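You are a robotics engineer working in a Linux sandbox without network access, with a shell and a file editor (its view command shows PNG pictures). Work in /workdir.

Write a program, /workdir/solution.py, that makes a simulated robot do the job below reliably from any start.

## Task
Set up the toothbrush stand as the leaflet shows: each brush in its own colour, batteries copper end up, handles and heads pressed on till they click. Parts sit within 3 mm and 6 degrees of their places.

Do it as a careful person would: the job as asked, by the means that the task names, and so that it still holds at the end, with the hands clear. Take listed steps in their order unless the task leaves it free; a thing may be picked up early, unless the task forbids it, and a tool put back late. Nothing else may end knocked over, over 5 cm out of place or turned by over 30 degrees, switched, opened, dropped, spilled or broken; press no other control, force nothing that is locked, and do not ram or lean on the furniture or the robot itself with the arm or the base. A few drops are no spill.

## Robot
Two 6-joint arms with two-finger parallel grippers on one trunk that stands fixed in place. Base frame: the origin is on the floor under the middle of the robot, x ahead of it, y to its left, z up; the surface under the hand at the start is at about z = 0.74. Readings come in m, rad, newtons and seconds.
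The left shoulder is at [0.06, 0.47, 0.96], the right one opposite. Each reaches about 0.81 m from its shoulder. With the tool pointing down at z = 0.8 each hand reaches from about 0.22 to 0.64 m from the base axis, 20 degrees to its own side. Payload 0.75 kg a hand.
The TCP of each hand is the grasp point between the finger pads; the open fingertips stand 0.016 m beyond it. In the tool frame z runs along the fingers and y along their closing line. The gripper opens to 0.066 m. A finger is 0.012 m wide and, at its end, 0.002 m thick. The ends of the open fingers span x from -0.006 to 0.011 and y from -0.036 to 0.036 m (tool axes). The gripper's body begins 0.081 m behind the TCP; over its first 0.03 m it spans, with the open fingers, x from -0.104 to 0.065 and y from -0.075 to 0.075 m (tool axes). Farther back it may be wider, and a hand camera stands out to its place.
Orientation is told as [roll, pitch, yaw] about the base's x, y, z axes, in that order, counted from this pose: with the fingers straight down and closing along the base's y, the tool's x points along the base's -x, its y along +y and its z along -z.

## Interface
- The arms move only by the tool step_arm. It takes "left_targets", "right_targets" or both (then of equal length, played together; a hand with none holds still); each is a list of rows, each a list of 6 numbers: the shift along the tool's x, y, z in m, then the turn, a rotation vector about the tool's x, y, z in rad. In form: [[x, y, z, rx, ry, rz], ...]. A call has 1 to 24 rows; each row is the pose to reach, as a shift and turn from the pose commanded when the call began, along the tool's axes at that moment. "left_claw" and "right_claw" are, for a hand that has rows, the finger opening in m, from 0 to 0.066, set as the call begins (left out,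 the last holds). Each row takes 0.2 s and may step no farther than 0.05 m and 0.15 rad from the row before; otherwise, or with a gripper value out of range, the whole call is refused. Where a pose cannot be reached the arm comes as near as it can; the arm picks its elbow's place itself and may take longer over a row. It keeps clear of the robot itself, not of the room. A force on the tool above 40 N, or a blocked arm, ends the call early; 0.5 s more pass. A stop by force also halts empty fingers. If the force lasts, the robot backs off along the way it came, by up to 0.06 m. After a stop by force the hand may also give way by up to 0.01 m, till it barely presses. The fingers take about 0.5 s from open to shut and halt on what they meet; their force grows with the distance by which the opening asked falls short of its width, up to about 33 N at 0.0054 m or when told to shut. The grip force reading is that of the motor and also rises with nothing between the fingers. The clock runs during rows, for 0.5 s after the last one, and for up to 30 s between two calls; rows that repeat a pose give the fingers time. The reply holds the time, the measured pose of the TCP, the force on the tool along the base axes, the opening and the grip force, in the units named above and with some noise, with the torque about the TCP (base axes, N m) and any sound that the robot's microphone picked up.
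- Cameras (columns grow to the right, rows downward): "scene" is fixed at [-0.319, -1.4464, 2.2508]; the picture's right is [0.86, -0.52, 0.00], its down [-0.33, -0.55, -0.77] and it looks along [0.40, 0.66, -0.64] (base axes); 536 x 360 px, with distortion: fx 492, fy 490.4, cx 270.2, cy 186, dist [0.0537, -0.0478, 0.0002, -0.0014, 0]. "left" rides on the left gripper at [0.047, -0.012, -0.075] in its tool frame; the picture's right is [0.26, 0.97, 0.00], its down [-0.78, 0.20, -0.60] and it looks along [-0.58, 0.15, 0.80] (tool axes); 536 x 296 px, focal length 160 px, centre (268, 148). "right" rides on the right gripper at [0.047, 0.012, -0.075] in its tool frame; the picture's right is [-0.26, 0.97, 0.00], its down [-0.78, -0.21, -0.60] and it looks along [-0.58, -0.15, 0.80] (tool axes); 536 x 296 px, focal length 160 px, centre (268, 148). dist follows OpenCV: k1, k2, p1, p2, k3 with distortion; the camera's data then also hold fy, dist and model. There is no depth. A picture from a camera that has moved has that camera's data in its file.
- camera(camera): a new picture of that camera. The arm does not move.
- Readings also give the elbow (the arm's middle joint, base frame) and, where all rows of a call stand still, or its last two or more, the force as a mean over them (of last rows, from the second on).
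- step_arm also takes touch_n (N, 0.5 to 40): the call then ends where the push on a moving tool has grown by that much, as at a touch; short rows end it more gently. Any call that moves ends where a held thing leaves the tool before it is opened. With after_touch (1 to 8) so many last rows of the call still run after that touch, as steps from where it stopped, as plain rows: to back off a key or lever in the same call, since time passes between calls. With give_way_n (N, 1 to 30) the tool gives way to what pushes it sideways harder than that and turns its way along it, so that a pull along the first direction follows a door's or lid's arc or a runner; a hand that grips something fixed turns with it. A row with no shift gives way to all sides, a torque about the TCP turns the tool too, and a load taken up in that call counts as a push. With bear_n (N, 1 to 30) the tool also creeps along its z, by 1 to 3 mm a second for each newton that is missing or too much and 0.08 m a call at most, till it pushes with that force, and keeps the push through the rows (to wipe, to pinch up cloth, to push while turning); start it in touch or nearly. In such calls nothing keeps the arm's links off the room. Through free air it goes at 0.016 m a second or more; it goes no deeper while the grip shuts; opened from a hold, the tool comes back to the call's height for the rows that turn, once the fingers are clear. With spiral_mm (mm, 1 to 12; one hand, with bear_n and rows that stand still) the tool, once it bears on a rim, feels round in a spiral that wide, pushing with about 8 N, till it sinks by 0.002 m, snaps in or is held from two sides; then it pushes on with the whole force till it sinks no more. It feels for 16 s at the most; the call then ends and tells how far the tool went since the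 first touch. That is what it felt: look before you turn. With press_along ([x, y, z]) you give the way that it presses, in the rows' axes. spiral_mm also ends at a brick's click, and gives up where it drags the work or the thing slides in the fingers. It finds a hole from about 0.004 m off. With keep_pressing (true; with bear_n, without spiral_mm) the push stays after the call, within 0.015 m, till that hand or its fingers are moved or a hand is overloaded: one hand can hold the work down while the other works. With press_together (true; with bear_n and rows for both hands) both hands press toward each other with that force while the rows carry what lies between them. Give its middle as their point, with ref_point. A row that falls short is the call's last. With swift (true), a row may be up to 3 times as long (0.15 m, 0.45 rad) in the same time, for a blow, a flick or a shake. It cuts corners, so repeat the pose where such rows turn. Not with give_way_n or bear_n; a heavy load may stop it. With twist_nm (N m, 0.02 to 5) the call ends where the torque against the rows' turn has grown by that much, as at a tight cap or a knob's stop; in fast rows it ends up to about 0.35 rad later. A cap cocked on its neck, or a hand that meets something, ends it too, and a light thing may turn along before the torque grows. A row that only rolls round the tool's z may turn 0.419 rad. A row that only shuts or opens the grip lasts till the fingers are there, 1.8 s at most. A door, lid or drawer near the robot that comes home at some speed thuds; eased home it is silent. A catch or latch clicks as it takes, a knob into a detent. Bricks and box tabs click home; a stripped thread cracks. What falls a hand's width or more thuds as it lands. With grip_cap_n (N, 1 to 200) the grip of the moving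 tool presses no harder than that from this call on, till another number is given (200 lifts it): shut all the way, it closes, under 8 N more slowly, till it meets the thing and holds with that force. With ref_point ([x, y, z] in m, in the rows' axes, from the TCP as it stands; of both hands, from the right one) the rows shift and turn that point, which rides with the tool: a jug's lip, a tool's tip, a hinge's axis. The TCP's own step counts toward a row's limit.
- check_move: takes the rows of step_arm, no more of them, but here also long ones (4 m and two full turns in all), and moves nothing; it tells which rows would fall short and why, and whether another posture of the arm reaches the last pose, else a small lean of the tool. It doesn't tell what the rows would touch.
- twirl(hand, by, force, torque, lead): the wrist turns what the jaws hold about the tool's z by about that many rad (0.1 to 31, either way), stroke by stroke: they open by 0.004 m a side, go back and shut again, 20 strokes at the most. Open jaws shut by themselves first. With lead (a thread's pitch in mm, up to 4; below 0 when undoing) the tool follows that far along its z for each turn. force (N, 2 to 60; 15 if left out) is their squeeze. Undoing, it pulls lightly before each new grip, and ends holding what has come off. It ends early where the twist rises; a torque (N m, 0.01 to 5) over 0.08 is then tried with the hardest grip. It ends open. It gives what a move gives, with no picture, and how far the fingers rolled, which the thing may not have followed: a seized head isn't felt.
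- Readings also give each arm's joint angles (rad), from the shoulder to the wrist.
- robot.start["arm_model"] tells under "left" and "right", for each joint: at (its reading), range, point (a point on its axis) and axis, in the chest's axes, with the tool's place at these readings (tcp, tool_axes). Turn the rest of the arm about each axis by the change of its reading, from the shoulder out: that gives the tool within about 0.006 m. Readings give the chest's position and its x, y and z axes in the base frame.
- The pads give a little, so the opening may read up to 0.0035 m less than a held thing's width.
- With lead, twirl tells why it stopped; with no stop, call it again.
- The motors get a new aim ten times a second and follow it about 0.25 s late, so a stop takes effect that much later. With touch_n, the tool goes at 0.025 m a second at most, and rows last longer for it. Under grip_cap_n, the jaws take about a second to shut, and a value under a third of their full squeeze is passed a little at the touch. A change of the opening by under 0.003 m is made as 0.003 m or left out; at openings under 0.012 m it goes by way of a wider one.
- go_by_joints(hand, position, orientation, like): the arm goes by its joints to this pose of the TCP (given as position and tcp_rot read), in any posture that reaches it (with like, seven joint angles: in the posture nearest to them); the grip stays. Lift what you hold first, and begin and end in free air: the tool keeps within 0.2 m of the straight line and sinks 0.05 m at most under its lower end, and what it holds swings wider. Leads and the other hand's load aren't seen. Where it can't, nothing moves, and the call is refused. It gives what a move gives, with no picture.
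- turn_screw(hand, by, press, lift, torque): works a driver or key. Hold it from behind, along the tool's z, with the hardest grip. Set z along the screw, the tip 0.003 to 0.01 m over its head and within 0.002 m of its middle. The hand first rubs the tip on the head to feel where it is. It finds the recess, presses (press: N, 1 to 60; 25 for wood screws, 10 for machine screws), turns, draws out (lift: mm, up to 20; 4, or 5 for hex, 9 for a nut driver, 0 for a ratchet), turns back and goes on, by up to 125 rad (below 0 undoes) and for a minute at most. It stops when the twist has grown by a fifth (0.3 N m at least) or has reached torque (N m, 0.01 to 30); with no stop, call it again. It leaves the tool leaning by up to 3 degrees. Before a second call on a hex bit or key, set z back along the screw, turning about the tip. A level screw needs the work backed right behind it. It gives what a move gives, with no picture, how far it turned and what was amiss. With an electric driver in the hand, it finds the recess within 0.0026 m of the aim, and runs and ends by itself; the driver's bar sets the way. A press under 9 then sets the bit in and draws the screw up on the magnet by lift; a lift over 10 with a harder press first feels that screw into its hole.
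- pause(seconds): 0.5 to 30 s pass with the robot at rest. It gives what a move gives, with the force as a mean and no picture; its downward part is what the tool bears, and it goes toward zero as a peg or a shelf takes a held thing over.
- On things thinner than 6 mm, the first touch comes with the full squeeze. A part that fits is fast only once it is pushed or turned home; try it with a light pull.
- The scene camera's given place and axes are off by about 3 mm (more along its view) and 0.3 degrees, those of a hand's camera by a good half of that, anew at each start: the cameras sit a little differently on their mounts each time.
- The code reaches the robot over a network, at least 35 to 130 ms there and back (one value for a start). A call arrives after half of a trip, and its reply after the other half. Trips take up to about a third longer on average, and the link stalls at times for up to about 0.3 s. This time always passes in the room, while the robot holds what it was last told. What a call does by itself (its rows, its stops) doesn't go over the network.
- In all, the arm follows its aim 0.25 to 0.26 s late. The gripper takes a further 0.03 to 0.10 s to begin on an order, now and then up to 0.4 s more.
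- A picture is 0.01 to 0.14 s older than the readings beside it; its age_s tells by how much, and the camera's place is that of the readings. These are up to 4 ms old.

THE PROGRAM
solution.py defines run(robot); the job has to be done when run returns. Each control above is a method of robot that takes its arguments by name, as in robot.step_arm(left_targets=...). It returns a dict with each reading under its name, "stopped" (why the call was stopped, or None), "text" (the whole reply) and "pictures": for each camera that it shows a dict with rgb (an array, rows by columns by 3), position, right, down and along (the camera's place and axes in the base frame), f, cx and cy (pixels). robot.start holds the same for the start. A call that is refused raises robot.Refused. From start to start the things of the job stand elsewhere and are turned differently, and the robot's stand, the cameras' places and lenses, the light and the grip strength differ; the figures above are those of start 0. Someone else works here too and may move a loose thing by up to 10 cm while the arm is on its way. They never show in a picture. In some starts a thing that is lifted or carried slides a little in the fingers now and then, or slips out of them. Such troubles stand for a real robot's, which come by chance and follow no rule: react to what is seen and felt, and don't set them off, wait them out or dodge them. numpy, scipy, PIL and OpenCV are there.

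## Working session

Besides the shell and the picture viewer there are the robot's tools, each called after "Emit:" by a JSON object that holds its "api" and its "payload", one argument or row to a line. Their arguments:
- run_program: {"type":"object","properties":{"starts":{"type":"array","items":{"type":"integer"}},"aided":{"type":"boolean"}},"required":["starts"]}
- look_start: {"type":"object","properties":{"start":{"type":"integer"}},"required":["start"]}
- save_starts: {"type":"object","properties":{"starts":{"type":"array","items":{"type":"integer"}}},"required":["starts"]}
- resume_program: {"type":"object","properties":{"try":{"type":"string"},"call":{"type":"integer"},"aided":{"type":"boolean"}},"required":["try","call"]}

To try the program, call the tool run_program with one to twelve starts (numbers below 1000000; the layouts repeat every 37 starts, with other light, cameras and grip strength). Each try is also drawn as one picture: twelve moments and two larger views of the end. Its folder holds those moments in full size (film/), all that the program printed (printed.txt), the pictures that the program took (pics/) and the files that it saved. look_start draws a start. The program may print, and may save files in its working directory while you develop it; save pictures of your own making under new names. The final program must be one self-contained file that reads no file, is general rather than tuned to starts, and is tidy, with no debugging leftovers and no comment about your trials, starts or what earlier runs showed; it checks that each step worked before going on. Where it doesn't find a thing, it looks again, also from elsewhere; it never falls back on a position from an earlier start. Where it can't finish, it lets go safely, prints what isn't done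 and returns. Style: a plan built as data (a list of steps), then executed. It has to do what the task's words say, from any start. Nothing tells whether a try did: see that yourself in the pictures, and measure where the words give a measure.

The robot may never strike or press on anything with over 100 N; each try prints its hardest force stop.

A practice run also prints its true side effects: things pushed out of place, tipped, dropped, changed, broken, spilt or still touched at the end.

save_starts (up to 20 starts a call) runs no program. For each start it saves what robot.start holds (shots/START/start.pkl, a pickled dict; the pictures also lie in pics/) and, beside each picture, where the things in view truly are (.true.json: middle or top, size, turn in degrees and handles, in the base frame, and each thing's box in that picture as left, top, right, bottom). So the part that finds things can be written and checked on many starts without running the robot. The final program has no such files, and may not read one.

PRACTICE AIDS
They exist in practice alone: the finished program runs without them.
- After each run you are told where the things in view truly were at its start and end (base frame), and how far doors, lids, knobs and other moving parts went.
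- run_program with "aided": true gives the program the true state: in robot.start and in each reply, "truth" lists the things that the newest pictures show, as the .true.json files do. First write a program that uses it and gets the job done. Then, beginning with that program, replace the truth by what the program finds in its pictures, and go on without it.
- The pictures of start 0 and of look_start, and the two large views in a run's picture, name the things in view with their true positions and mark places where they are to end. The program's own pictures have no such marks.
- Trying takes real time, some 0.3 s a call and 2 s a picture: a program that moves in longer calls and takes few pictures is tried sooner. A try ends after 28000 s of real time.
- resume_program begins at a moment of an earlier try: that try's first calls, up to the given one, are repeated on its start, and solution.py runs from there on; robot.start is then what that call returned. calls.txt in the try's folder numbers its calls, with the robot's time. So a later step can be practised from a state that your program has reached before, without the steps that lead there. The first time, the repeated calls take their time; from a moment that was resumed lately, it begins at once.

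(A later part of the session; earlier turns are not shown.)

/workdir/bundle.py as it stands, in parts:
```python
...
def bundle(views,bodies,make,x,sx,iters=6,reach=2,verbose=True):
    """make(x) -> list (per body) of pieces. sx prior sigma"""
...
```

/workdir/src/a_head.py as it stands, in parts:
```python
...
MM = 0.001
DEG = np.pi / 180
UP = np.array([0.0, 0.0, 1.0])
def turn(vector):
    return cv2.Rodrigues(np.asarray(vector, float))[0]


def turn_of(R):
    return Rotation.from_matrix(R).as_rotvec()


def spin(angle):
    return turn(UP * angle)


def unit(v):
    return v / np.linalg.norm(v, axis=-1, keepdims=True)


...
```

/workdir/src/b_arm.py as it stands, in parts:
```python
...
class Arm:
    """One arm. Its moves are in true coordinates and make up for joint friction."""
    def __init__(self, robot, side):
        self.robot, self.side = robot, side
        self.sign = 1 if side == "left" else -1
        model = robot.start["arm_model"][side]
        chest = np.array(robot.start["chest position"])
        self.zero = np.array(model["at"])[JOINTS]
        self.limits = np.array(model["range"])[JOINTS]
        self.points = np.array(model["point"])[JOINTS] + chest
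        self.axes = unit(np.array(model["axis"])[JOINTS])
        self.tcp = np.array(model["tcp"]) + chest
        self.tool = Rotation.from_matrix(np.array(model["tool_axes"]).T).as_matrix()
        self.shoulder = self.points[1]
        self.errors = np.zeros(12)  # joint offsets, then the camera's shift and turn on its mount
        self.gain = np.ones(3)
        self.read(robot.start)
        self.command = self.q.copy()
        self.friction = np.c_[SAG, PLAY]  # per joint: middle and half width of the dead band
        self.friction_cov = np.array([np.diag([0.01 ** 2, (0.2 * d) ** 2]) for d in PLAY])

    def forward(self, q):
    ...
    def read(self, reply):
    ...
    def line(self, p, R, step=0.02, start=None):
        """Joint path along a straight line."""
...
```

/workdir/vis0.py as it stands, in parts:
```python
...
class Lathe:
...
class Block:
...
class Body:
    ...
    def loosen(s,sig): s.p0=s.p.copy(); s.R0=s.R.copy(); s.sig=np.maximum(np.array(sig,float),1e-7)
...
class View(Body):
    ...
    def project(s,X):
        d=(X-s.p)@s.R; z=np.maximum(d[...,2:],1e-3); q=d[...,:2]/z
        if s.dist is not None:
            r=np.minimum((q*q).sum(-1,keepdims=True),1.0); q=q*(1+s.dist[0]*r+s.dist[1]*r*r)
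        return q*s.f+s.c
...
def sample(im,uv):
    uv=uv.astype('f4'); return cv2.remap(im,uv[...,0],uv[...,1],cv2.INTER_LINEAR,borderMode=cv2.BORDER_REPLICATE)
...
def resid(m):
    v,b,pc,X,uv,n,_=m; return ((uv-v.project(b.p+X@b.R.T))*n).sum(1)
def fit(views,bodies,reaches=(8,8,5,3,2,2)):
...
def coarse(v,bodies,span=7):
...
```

View /workdir/v/a.png

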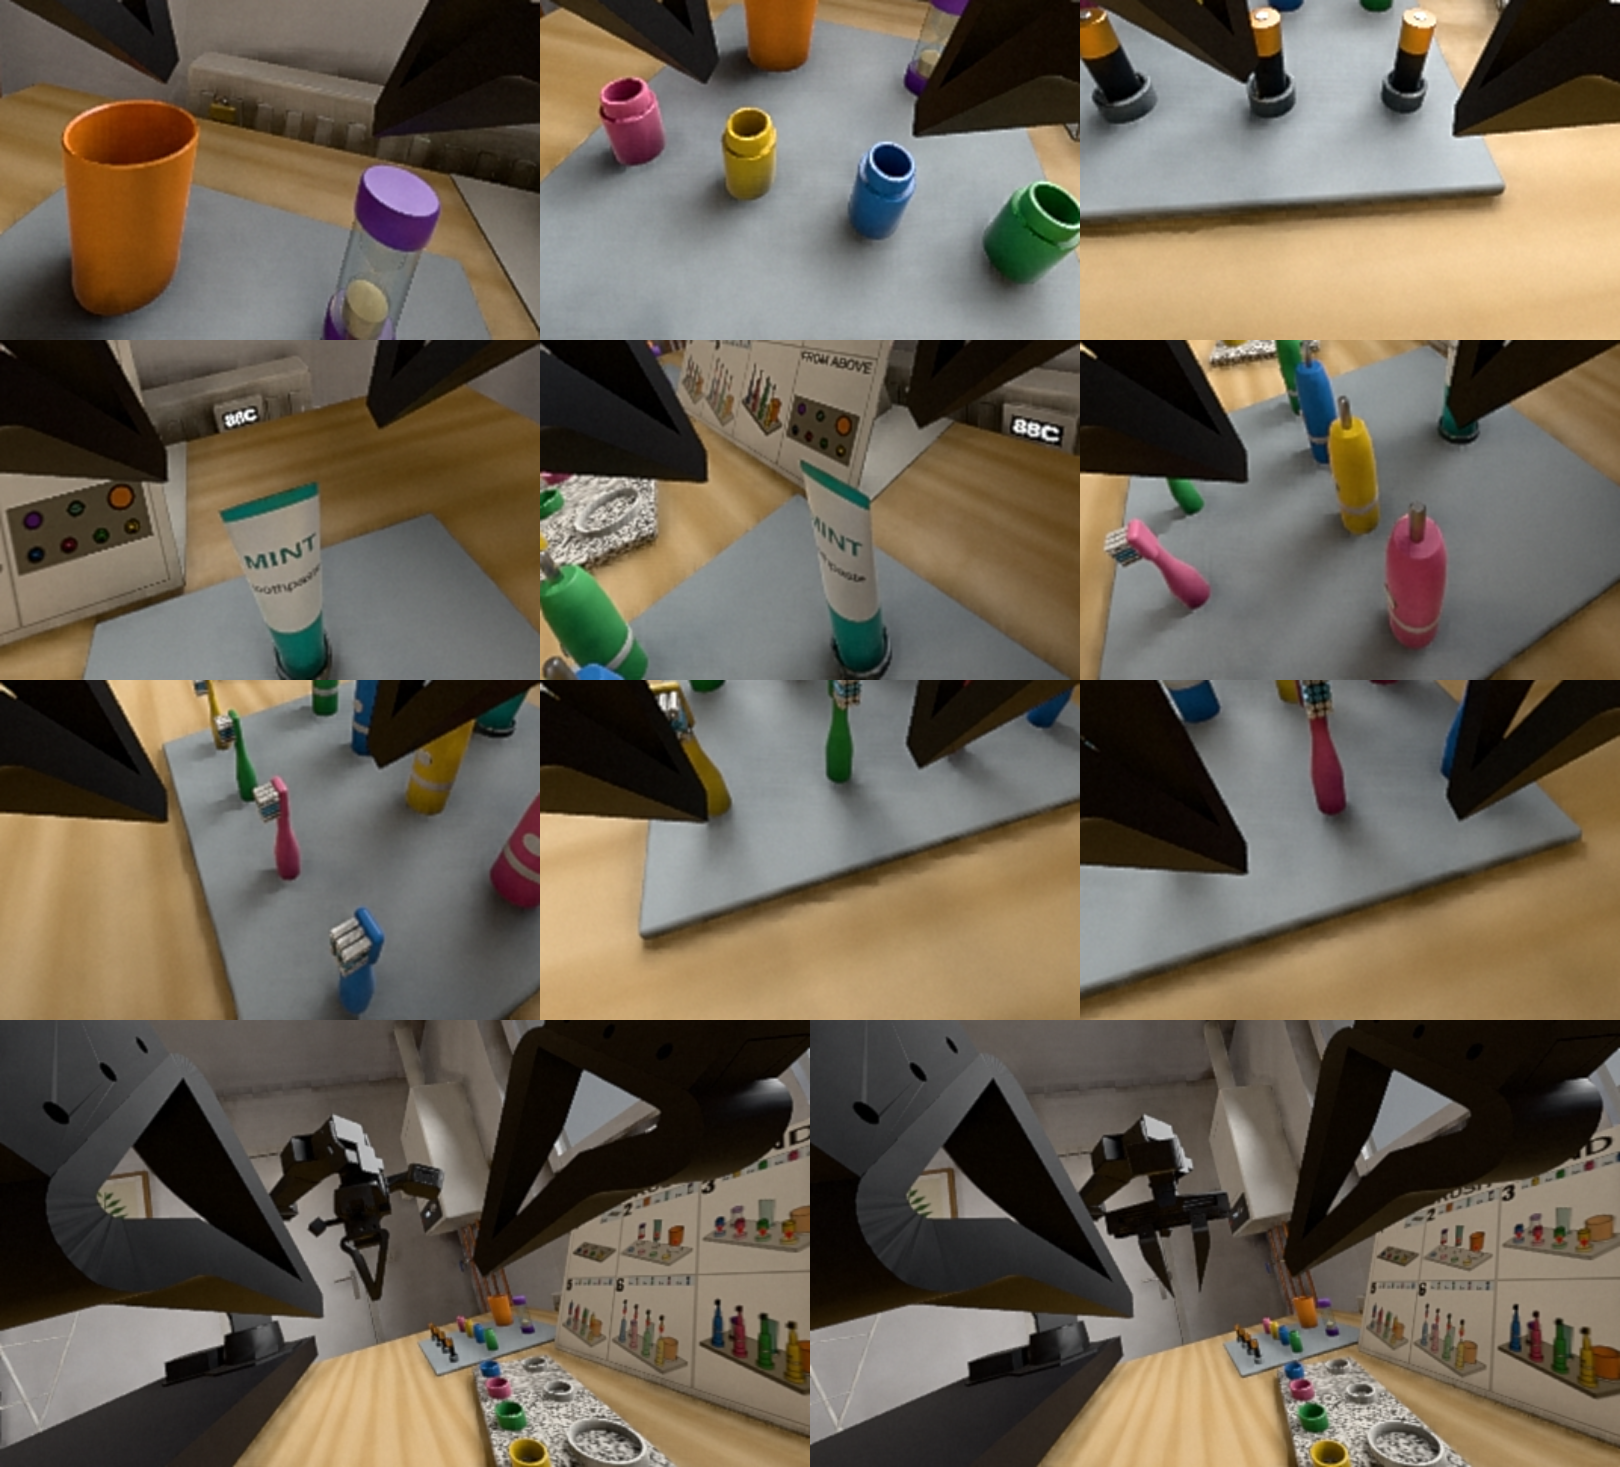

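```bash
cd /workdir; cat > c4.py <<'E'
from bundle import *
import pickle,types
from scipy.optimize import least_squares
exec(open('src/b_arm.py').read())
def stand():
    r,z0,z1,w,sp=15.8,17,31,-38,65
    return [Lathe(c,[(r,z0),(r,z1)],(w,sp*k,0)) for c,k in (('blue',1.5),('pink',.5),('green',-.5),('yellow',-1.5))]+[Block('grey',[(68,135,5),(68,135,14),(65,132,17)])]
def campose(a,q,pic,err):
    p0,R0,_=a.forward(q); p1,R1,_=a.forward(q+err[:6]); Rc=Rotation.from_matrix(np.array([pic['right'],pic['down'],pic['along']]).T).as_matrix()
    return p1+R1@((pic['position']-p0)@R0+err[6:9]), R1@turn(err[9:])@R0.T@Rc
st,log,D=pickle.load(open('runs/010_start0/log.pkl','rb'))
rb=types.SimpleNamespace(start=st); A={h:Arm(rb,h) for h in ('left','right')}
S=Body(stand(),[0.559,0.062,0.74],spin(-17*DEG)); G={'left':(.97,1,1.03),'right':(.95,1,1.06)}
for h,a in A.items():
    E=[e for e in log if e['h']==h and e['tag']=='stand']; V=[]
    for e in E:
        v=View(e['pic'],G[h]); coarse(v,[S]); M=fit([v],[S]); V.append(v); print(h,sum(len(m[3]) for m in M),np.median(np.abs(np.concatenate([resid(m) for m in M]))).round(2))
    def res(x):
        o=[]
        for e,v in zip(E,V):
            p,R=campose(a,e['q'],e['pic'],x); o.append(np.r_[(p-v.p)*1e3,np.degrees(turn_of(R@v.R.T))*3])
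        return np.r_[np.ravel(o),x[:6]/.05,x[6:9]/.002,x[9:]/.004]
    s=least_squares(res,np.zeros(12)); a.errors=s.x; print(np.degrees(s.x[:6]).round(1),(s.x[6:9]*1e3).round(1),np.abs(s.fun).max())
def views(h,tag='tray'):
    V=[]
    for e in log:
        if e['h']==h and e['tag']==tag:
            v=View(e['pic'],G[h]); v.p,v.R=campose(A[h],e['q'],e['pic'],A[h].errors); v.loosen([.0015]*3+[.008]*3); V.append(v)
    return V
def side(v,p,k=6,w=30,h=130):
    d=(p-v.p)*[1,1,0]; r=np.cross(unit(d),UP); s=np.arange(-w,w,1/k)*MM; z=np.arange(h,-10,-1/k)*MM
    im=sample(v.pic['rgb'],v.project(p+s[None,:,None]*r+z[:,None,None]*UP))[...,::-1].copy()
    for a in range(0,h,10): cv2.line(im,(0,(h-a)*k),(10,(h-a)*k),(0,255,255)); cv2.putText(im,str(a),(12,(h-a)*k+4),0,.4,(0,255,255))
    for a in range(-w+5,w,5): cv2.line(im,((w+a)*k,0),((w+a)*k,8+8*(a%10==0)),(0,255,255))
    return im
sg=(.002,.002,0,0,0,0); Z=.748
VL=views('left'); VR=views('right')
def left(x):
    return [[Lathe(c,[(x[0],0),(x[1],x[2]),(x[3],x[2]),(x[3],x[4])])] for c in ('green','blue','yellow','pink')]+[[Lathe('orange',[(x[5],0),(x[6],x[7])])],[Lathe('purple',[(x[8],0),(x[8],x[9])]),Lathe('purple',[(x[8],0),(x[8],x[10])],(0,0,x[11]-x[10]))]]+[[Lathe('copper',[(x[12],x[13]),(x[12],x[14])])]]*4
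xl=np.array([12.5,12.5,33,10.5,43,23,28,81,15,12,12,85,7,33,49.])
BL=[Body(pc,[*p,Z],None,sg) for pc,p in zip(left(xl),[(.616,.282),(.619,.346),(.621,.41),(.624,.474),(.732,.428),(.728,.313),(.526,.285),(.529,.349),(.531,.413),(.534,.477)])]
for v in VL: coarse(v,BL,2)
fit(VL,BL); xl=bundle(VL,BL,left,xl,[2,2,3,2,1,2,1,1,1,3,3,1,1,3,1],verbose=False); print(xl.round(2).tolist())
def right(x):
    return [[Lathe(c,[(x[0],0),(x[1],18),(x[2],36),(x[3],54),(x[4],72),(x[5],x[6])])] for c in ('green','blue','yellow','pink')]+[[Lathe(c,[(x[7],0),(x[8],8),(x[9],16),(x[10],26),(x[11],36),(x[12],46),(x[13],55)]),Block(c,[(x[14],x[15],x[16]),(x[14],x[15],x[17])],(x[18],0,0))] for c in ('yellow','green','pink','blue')]+[[Lathe('teal',[(x[19],10),(x[20],x[21])]),Block('teal',[(x[22],x[23],x[24]),(x[25],x[23],x[26])])]]
xr=np.array([12,12.5,12.5,12.3,11,8,89,6.5,6.8,6.5,5,3.5,3,3,2.5,5.5,56,75,0,12,14,42,2,21,117,1,125.])
BR=[Body(pc,[*p,Z],None,sg) for pc,p in zip(right(xr),[(.535,-.184-.064*i) for i in range(4)]+[(.43,-.184-.064*i) for i in range(4)]+[(.64,-.28)])]
for v in VR: coarse(v,BR,2)
fit(VR,BR); xr=bundle(VR,BR,right,xr,[2]*18+[2,2,2,5,1,1,3,0,1],verbose=False); print(xr.round(2).tolist())
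print([((b.p-b.p0)[:2]*1e3).round(1).tolist() for b in BL+BR])
for v in VL+VR: print(((v.p-v.p0)*1e3).round(1),np.degrees(turn_of(v.R@v.R0.T)).round(1),end='; ')
ims=[side(VL[0],BL[4].p,5,32),side(VL[0],BL[5].p,5,20),side(VL[3],BL[1].p,5,20),side(VL[7],BL[6].p,5,20),side(VR[0],BR[8].p,5,25),side(VR[1],BR[8].p,5,25),side(VR[3],BR[2].p,5,20),side(VR[5],BR[3].p,5,20)]
a=np.hstack(ims)
ims=[side(VR[i],BR[j].p,8,20,85) for i,j in ((9,6),(6,6),(6,7),(7,5),(10,6))]; b=np.hstack(ims)
W=max(a.shape[1],b.shape[1]); cv2.imwrite('v/a.png',np.vstack([np.pad(i,((0,0),(0,W-i.shape[1]),(0,0))) for i in (a,b)]))
GV=views('right','grip'); ims=[]
for v,e in zip(GV,log[-2:]):
    p,R,_=A['left'].forward(e['other']+A['left'].errors[:6]); r=R[:,0] if not ims else R[:,1]; k=3
    s=np.arange(-120,120,1/k)*MM; z=np.arange(-220,30,1/k)*MM
    im=(sample(v.pic['rgb'],v.project(p+s[None,:,None]*r+z[:,None,None]*R[:,2]))[...,::-1]/255.)**.55*255; im=im.astype('u1').copy()
    for a in range(-220,30,20): cv2.line(im,(0,(220+a)*k),(720,(220+a)*k),(0,155,155)); cv2.putText(im,str(a),(12,(220+a)*k+4),0,.4,(0,255,255))
    for a in range(-100,120,20): cv2.line(im,((120+a)*k,0),((120+a)*k,750),(0,155,155)); cv2.putText(im,str(a),((120+a)*k,12),0,.4,(0,255,255))
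    ims.append(im)
cv2.imwrite('v/b.png',np.hstack(ims))
E
time python3 c4.py
```

```text
left 188 0.26
left 288 0.31
left 267 0.3
left 282 0.3
left 352 0.29
[ 0.  -0.7  1.2  1.  -1.  -2.5] [-1.  -1.3 -1.3] 2.2896371862128895
right 147 0.33
right 224 0.25
right 217 0.23
right 241 0.31
right 284 0.25
[-1.   1.3 -1.7  2.3  2.1 -1.7] [-2.8 -0.7 -7.1] 3.5403877248293267
[11.78, 12.3, 32.83, 9.71, 41.42, 23.99, 28.16, 80.2, 14.71, 12.45, 15.03, 84.43, 6.77, 33.78, 48.31]
[12.2, 12.07, 12.23, 12.34, 11.47, 9.1, 85.12, 6.78, 6.72, 6.95, 6.03, 4.06, 3.13, 3.27, 1.5, 5.06, 55.71, 75.1, 0.11, 12.96, 13.51, 44.84, 0.53, 20.3, 120.7, 1.0, 126.5]
[[1.1, -2.9], [0.5, -2.1], [0.9, -1.1], [-0.1, -0.2], [2.0, 0.2], [2.2, -1.2], [0.2, -2.9], [-0.5, -1.9], [-0.3, -1.1], [-1.1, -0.0], [2.8, 2.6], [3.3, 1.6], [3.5, 0.8], [3.7, -0.1], [1.8, 2.7], [1.8, 1.3], [2.3, 0.3], [2.9, -0.8], [2.7, 1.5]]
[ 0.5  2.3 -2.6] [ 0.2 -0.5 -0.1]; [-0.2  3.  -1.8] [ 0.2 -0.2  0.1]; [ 0.9  0.8 -2.6] [ 0.2 -0.4  0. ]; [-0.3  0.8 -0.5] [ 0.   0.  -0.2]; [-0.4  3.6 -0.8] [ 0.2 -0.  -0.4]; [ 0.8 -1.7 -1.3] [0.1 0.  0. ]; [-1.3 -0.3  0.2] [-0.1 -0.  -0.2]; [-1.4 -1.  -1. ] [-0.  -0.  -0.2]; [-1.3  0.  -0.9] [ 0.  -0.  -0.1]; [ 1.4  1.7 -0.3] [ 0.6 -0.5  0.1]; [ 2.4  3.4 -2.4] [ 0.5 -0.7 -0.9]; [ 3.4  0.5 -0.3] [ 0.7 -1.   0.4]; [-1.5  0.2 -2.7] [ 0.6 -0.7 -0.1]; [-1.8  0.  -1.4] [ 0.3 -1.  -0.6]; [ 0.7 -0.3 -3.1] [ 0.1 -0.7 -0.6]; [-2.1 -3.  -3.4] [-0.1 -0.7 -0.6]; [-3.6 -2.9 -3.2] [ 0.4 -0.6 -0.5]; [-4.5 -1.5 -1.8] [ 0.5 -0.3 -0.3]; [-4.8 -1.9 -2.6] [ 0.4 -0.4 -0.4]; [-3.6 -1.9 -3.2] [ 0.8 -0.3  0. ]; 
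real	0m23.734s
user	0m23.649s
sys	0m0.216s
```

View /workdir/v/a.png

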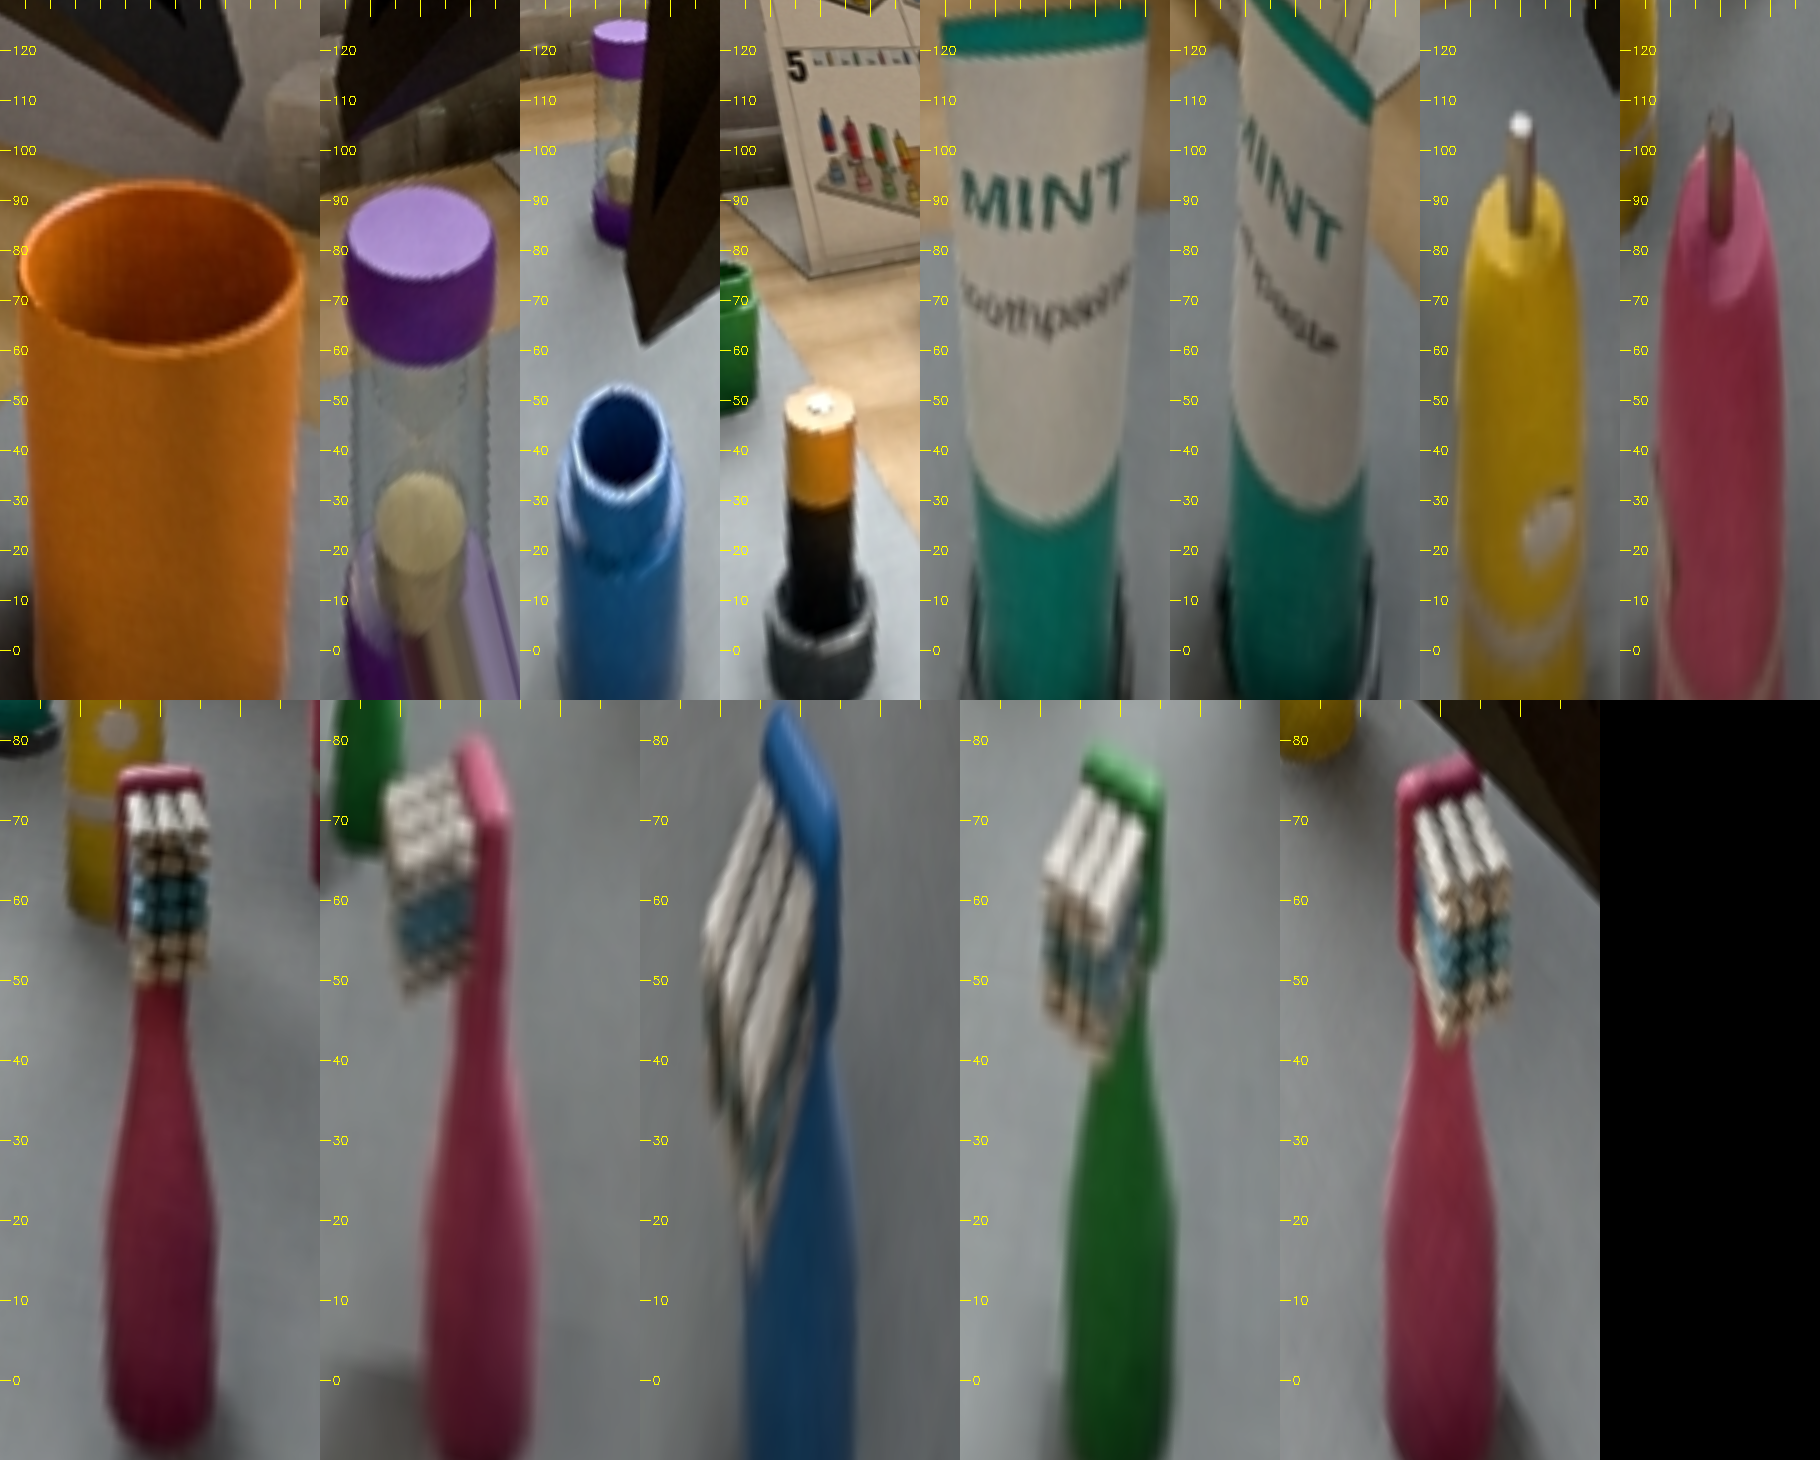

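View /workdir/v/b.png

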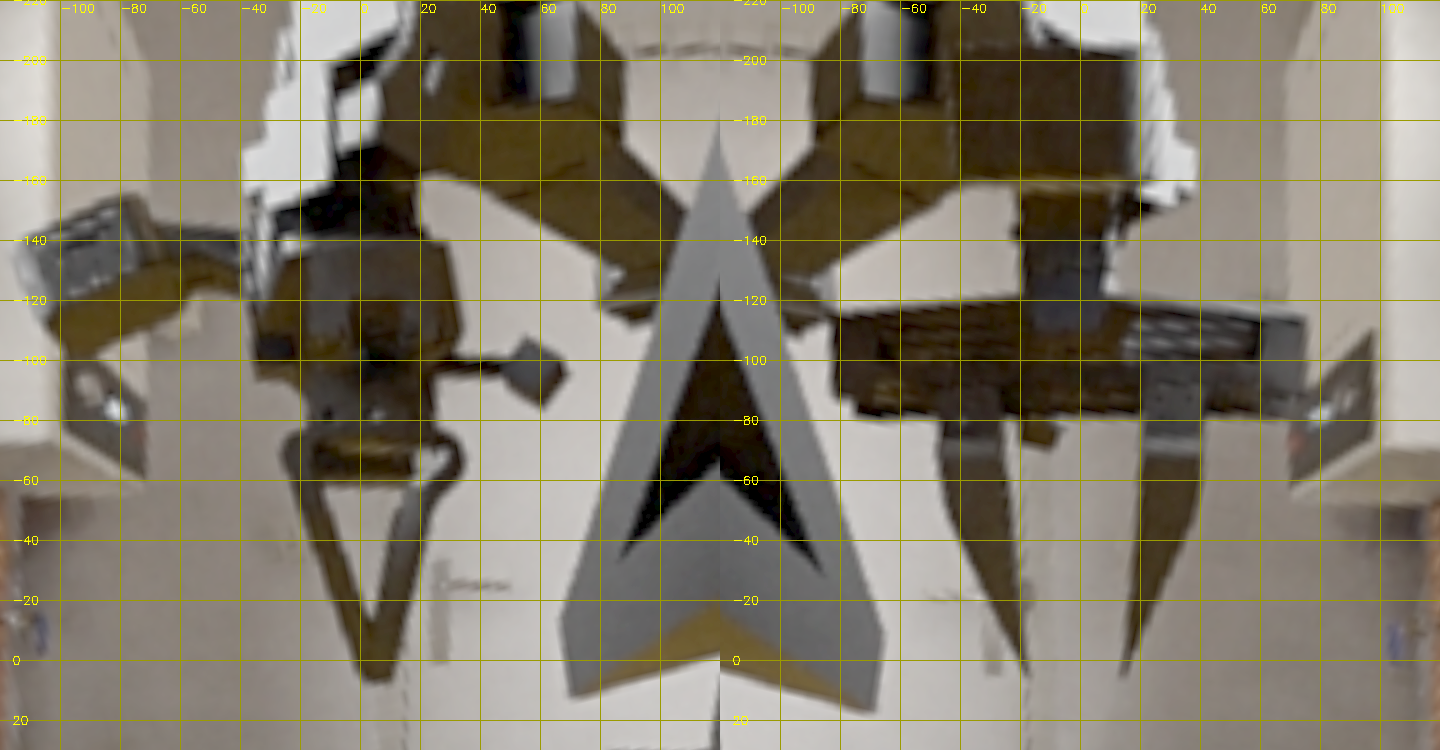

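```bash
cd /workdir && ls && cat src/a_head.py src/b_arm.py && cat x_run.py
```

```text
bundle.py
c1.pkl
c1.py
c2.py
c3.py
c4.py
kin0.py
pics
runs
shots
solution.py
src
start0
topview.py
tr.py
up.py
v
vis0.py
x_base.py
x_run.py
import cv2
import numpy as np
from scipy.spatial.transform import Rotation

MM = 0.001
DEG = np.pi / 180
UP = np.array([0.0, 0.0, 1.0])


def turn(vector):
    return cv2.Rodrigues(np.asarray(vector, float))[0]


def turn_of(R):
    return Rotation.from_matrix(R).as_rotvec()


def spin(angle):
    return turn(UP * angle)


def unit(v):
    return v / np.linalg.norm(v, axis=-1, keepdims=True)


def norm(v):
    return float(np.linalg.norm(v))


def wrap(angle):
    return (angle + np.pi) % (2 * np.pi) - np.pi


# ---------------------------------------------------------------- arms

DOWN = np.diag([-1.0, 1.0, -1.0])
JOINTS = [0, 1, 3, 4, 5, 6]
SAG = np.array([0, -12.5, 2, 0, -13, 0]) * 1e-3
PLAY = np.array([3.2, 19.5, 7.5, 4.0, 4.5, 4.0]) * 1e-3
STICK = np.array([0.7, 1.5, 1.8, 2.0, 2.0, 2.5]) * 1e-3


class Trouble(Exception):
    """A step did not work."""


def tool_axes(heading, lean):
    """Fingers pointing down, then leant forward by `lean` toward `heading`."""
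    return spin(heading) @ turn([0, -lean, 0]) @ DOWN


class Arm:
    """One arm. Its moves are in true coordinates and make up for joint friction."""

    def __init__(self, robot, side):
        self.robot, self.side = robot, side
        self.sign = 1 if side == "left" else -1
        model = robot.start["arm_model"][side]
        chest = np.array(robot.start["chest position"])
        self.zero = np.array(model["at"])[JOINTS]
        self.limits = np.array(model["range"])[JOINTS]
        self.points = np.array(model["point"])[JOINTS] + chest
        self.axes = unit(np.array(model["axis"])[JOINTS])
        self.tcp = np.array(model["tcp"]) + chest
        self.tool = Rotation.from_matrix(np.array(model["tool_axes"]).T).as_matrix()
        self.shoulder = self.points[1]
        self.errors = np.zeros(12)  # joint offsets, then the camera's shift and turn on its mount
        self.gain = np.ones(3)
        self.read(robot.start)
        self.command = self.q.copy()
        self.friction = np.c_[SAG, PLAY]  # per joint: middle and half width of the dead band
        self.friction_cov = np.array([np.diag([0.01 ** 2, (0.2 * d) ** 2]) for d in PLAY])

    def forward(self, q):
        R, t, axes, points = np.eye(3), np.zeros(3), [], []
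        for axis, point, angle in zip(self.axes, self.points, q - self.zero):
            axes.append(R @ axis)
            points.append(R @ point + t)
            R = R @ turn(axis * angle)
            t = points[-1] - R @ point
        p = R @ self.tcp + t
        return p, R @ self.tool, np.c_[np.cross(axes, p - np.array(points)), axes].T

    def inverse(self, p, R, q):
        """Joint angles near q for a pose, or None if out of reach."""
        for _ in range(40):
            p1, R1, J = self.forward(q)
            miss = np.r_[p - p1, 0.3 * turn_of(R @ R1.T)]
            if norm(miss) < 2e-5:
                return q
            J[3:] *= 0.3
            step = np.linalg.solve(J.T @ J + 1e-5 * np.eye(6), J.T @ miss)
            q = np.clip(q + step / max(1, norm(step) / 0.5), *self.limits.T)
        return None

    def read(self, reply):
        self.reply = reply
        q = np.array(reply[self.side + "_joint angles"])[JOINTS]
        p, R, J = self.forward(q)
        told = Rotation.from_euler("xyz", reply[self.side + "_tcp_rot"]).as_matrix() @ DOWN
        weight = np.array([5, 5, 5, 1.5, 1.5, 1.5])
        miss = np.r_[reply[self.side + "_position"] - p, turn_of(told @ R.T)] * weight
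        J = J * weight[:, None]
        self.q = q + np.linalg.solve(J.T @ J + 0.3 * np.eye(6), J.T @ miss)
        self.gap = reply[self.side + "_finger_gap"]

    def pose(self):
        return self.forward(self.q + self.errors[:6])[:2]

    def joints_for(self, p, R, near=None):
        q = self.inverse(p, R, (self.q if near is None else near) + self.errors[:6])
        if q is None:
            raise Trouble("a pose is out of the %s arm's reach" % self.side)
        return q - self.errors[:6]

    def send(self, commands, claw=None, **options):
        """Play joint commands as rows of step_arm."""
        path = [self.command]
        for q in commands:
            (p0, R0, _), (p1, R1, _) = self.forward(path[-1]), self.forward(q)
            n = int(max(norm(p1 - p0) / 0.044, norm(turn_of(R1 @ R0.T)) / 0.135)) + 1
            path += list(np.linspace(path[-1], q, n + 1)[1:])
        if claw is not None:
            options[self.side + "_claw"] = float(np.clip(claw, 0, 0.066))
        heard = ""
        for i in range(1, len(path), 24):
            p0, R0, _ = self.forward(self.command)
            poses = [self.forward(q) for q in path[i:i + 24]]
            rows = [np.r_[(p - p0) @ R0, turn_of(R0.T @ R)].tolist() for p, R, _ in poses]
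            self.read(self.robot.step_arm(**{self.side + "_targets": rows}, **options))
            self.command = path[i:i + 24][-1]
            heard += self.reply["text"]
            if self.reply["stopped"]:
                self.lose_command()
                break
        return heard

    def lose_command(self):
        self.command = self.q + self.friction[:, 0]
        self.friction_cov[:, 0, 0] += self.friction[:, 1] ** 2

    def follow(self, path, claw=None, free=True, **options):
        """Lead the joints along a path, each command ahead by the joint's dead band."""
        middle, play = self.friction.T
        side = np.clip((self.command - self.q - middle) / play, -1, 1)
        start, last, commands = self.q, self.q, []
        for q in path:
            side = np.clip(side + (q - last) / 4e-4, -1, 1)
            commands.append(q + middle + play * side)
            last = q
        heard = self.send(commands + commands[-1:], claw, **options)
        if free and not self.reply["stopped"]:
            for j in np.flatnonzero(np.abs(side) == 1):
                cov, h = self.friction_cov[j], np.array([1, side[j]])
                cov[0, 0] += 0.5 * STICK[j] ** 2 + (0.01 * norm(path[-1] - start)) ** 2
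                k = cov @ h / (h @ cov @ h + STICK[j] ** 2)
                self.friction[j] += k * (self.command[j] - self.q[j] - h @ self.friction[j])
                cov -= np.outer(k, h @ cov)
            self.friction[:, 1] = np.clip(self.friction[:, 1], 0.3 * PLAY, 2 * PLAY)
        return heard

    def line(self, p, R, step=0.02, start=None):
        """Joint path along a straight line."""
        q = self.q if start is None else start
        p0, R0, _ = self.forward(q + self.errors[:6])
        w = turn_of(R @ R0.T)
        n = int(max(norm(p - p0) / step, norm(w) / (5 * step))) + 1
        path = []
        for t in np.arange(1, n + 1) / n:
            q = self.joints_for(p0 + t * (p - p0), turn(t * w) @ R0, q)
            path.append(q)
        return path

    def move(self, p, R=None, step=0.02, claw=None, within=None):
        """Straight move; with `within`, corrected until the TCP is that near."""
        p, R = np.asarray(p, float), self.pose()[1] if R is None else R
        self.follow(self.line(p, R, step), claw)
        for _ in range(4 if within else 0):
            if norm(self.pose()[0] - p) < within:
                break
            self.follow(self.line(p, R, step))
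import pickle
def run(robot):
    A={h:Arm(robot,h) for h in ('left','right')}
    log=[]
    def mv(a,p,hd,ln,pic=None,claw=None):
        p=np.array(p);R=tool_axes(hd*DEG,ln*DEG)
        try: a.move(p,R,step=0.03,claw=claw)
        except Trouble: print('skip',p); return
        if pic: log.append(dict(h=a.side,q=a.q.copy(),tag=pic,gap=a.gap,pic=robot.camera(camera=a.side)['pictures'][a.side],other=[b.q.copy() for b in A.values() if b is not a][0]))
    L,R=A['left'],A['right']
    mv(R,[0.36,-0.30,1.02],0,0)
    mv(L,[0.42,0.30,1.02],0,10)
    for a,s in ((L,1),(R,-1)):
        mv(a,[0.44,s*0.04,1.0],-s*10,15,'stand',0.066)
        mv(a,[0.47,s*0.03,0.90],-s*15,25,'stand')
        mv(a,[0.50,0.05+s*0.05,0.92],-s*50,25,'stand')
        mv(a,[0.45,0.04 if s>0 else -0.02,0.88],s*10,35,'stand')
        mv(a,[0.48,0.06 if s>0 else 0.0,0.85],-s*20,35,'stand')
        mv(a,[0.40,s*0.2,1.0],0,10)
        if s>0:
            for p,hd,ln in (([.70,.37,.89],0,40),([.69,.43,.88],-25,40),([.70,.30,.88],10,42),([.60,.38,.85],0,20),([.60,.44,.85],-35,20),([.60,.31,.85],30,25),([.50,.38,.84],0,15),([.49,.32,.81],-20,15),([.49,.44,.81],20,15)):
                mv(a,p,hd,ln,'tray')
            mv(a,[0.40,0.35,1.0],0,10)
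        else:
            for p,hd,ln in (([.62,-.28,.93],0,30),([.62,-.30,.92],60,30),([.62,-.26,.92],-50,30),([.51,-.28,.90],0,20),([.52,-.22,.89],50,20),([.52,-.36,.89],80,15),([.42,-.34,.87],80,15),([.41,-.25,.86],40,15),([.39,-.22,.82],0,10),([.39,-.31,.80],0,10),([.39,-.34,.84],-50,20)):
                mv(a,p,hd,ln,'tray')
            mv(a,[0.36,-0.3,1.0],0,10)
    mv(L,[0.40,0.05,0.95],0,0,claw=0.03)
    mv(R,[0.40,-0.16,0.95],90,60,'grip')
    mv(R,[0.25,-0.14,0.95],55,60,'grip')
    mv(R,[0.40,-0.16,0.95],90,60)
    mv(L,[0.40,0.05,0.95],-90,0)
    mv(R,[0.40,-0.16,0.95],90,60,'grip')
    mv(L,[0.40,0.3,1.0],0,0)
    # raw small commands
    rng=np.random.default_rng(0); a=R; D=[]
    a.move([0.3,-0.03,0.98],tool_axes(.4,.3)); a.move([0.3,-0.03,0.88]); c0=a.command.copy(); d=np.zeros(6)
    for k in range(130):
        d=np.where(rng.random(6)<.7,d+rng.normal(0,1,6)*PLAY*rng.choice([.25,1.2],6),d); d=np.clip(d,-3*PLAY,3*PLAY)
        a.send([c0+d]*2); D.append((a.command.copy(),a.q.copy(),a.reply['time_s']))
    pickle.dump((robot.start,log,D),open('log.pkl','wb'))
```

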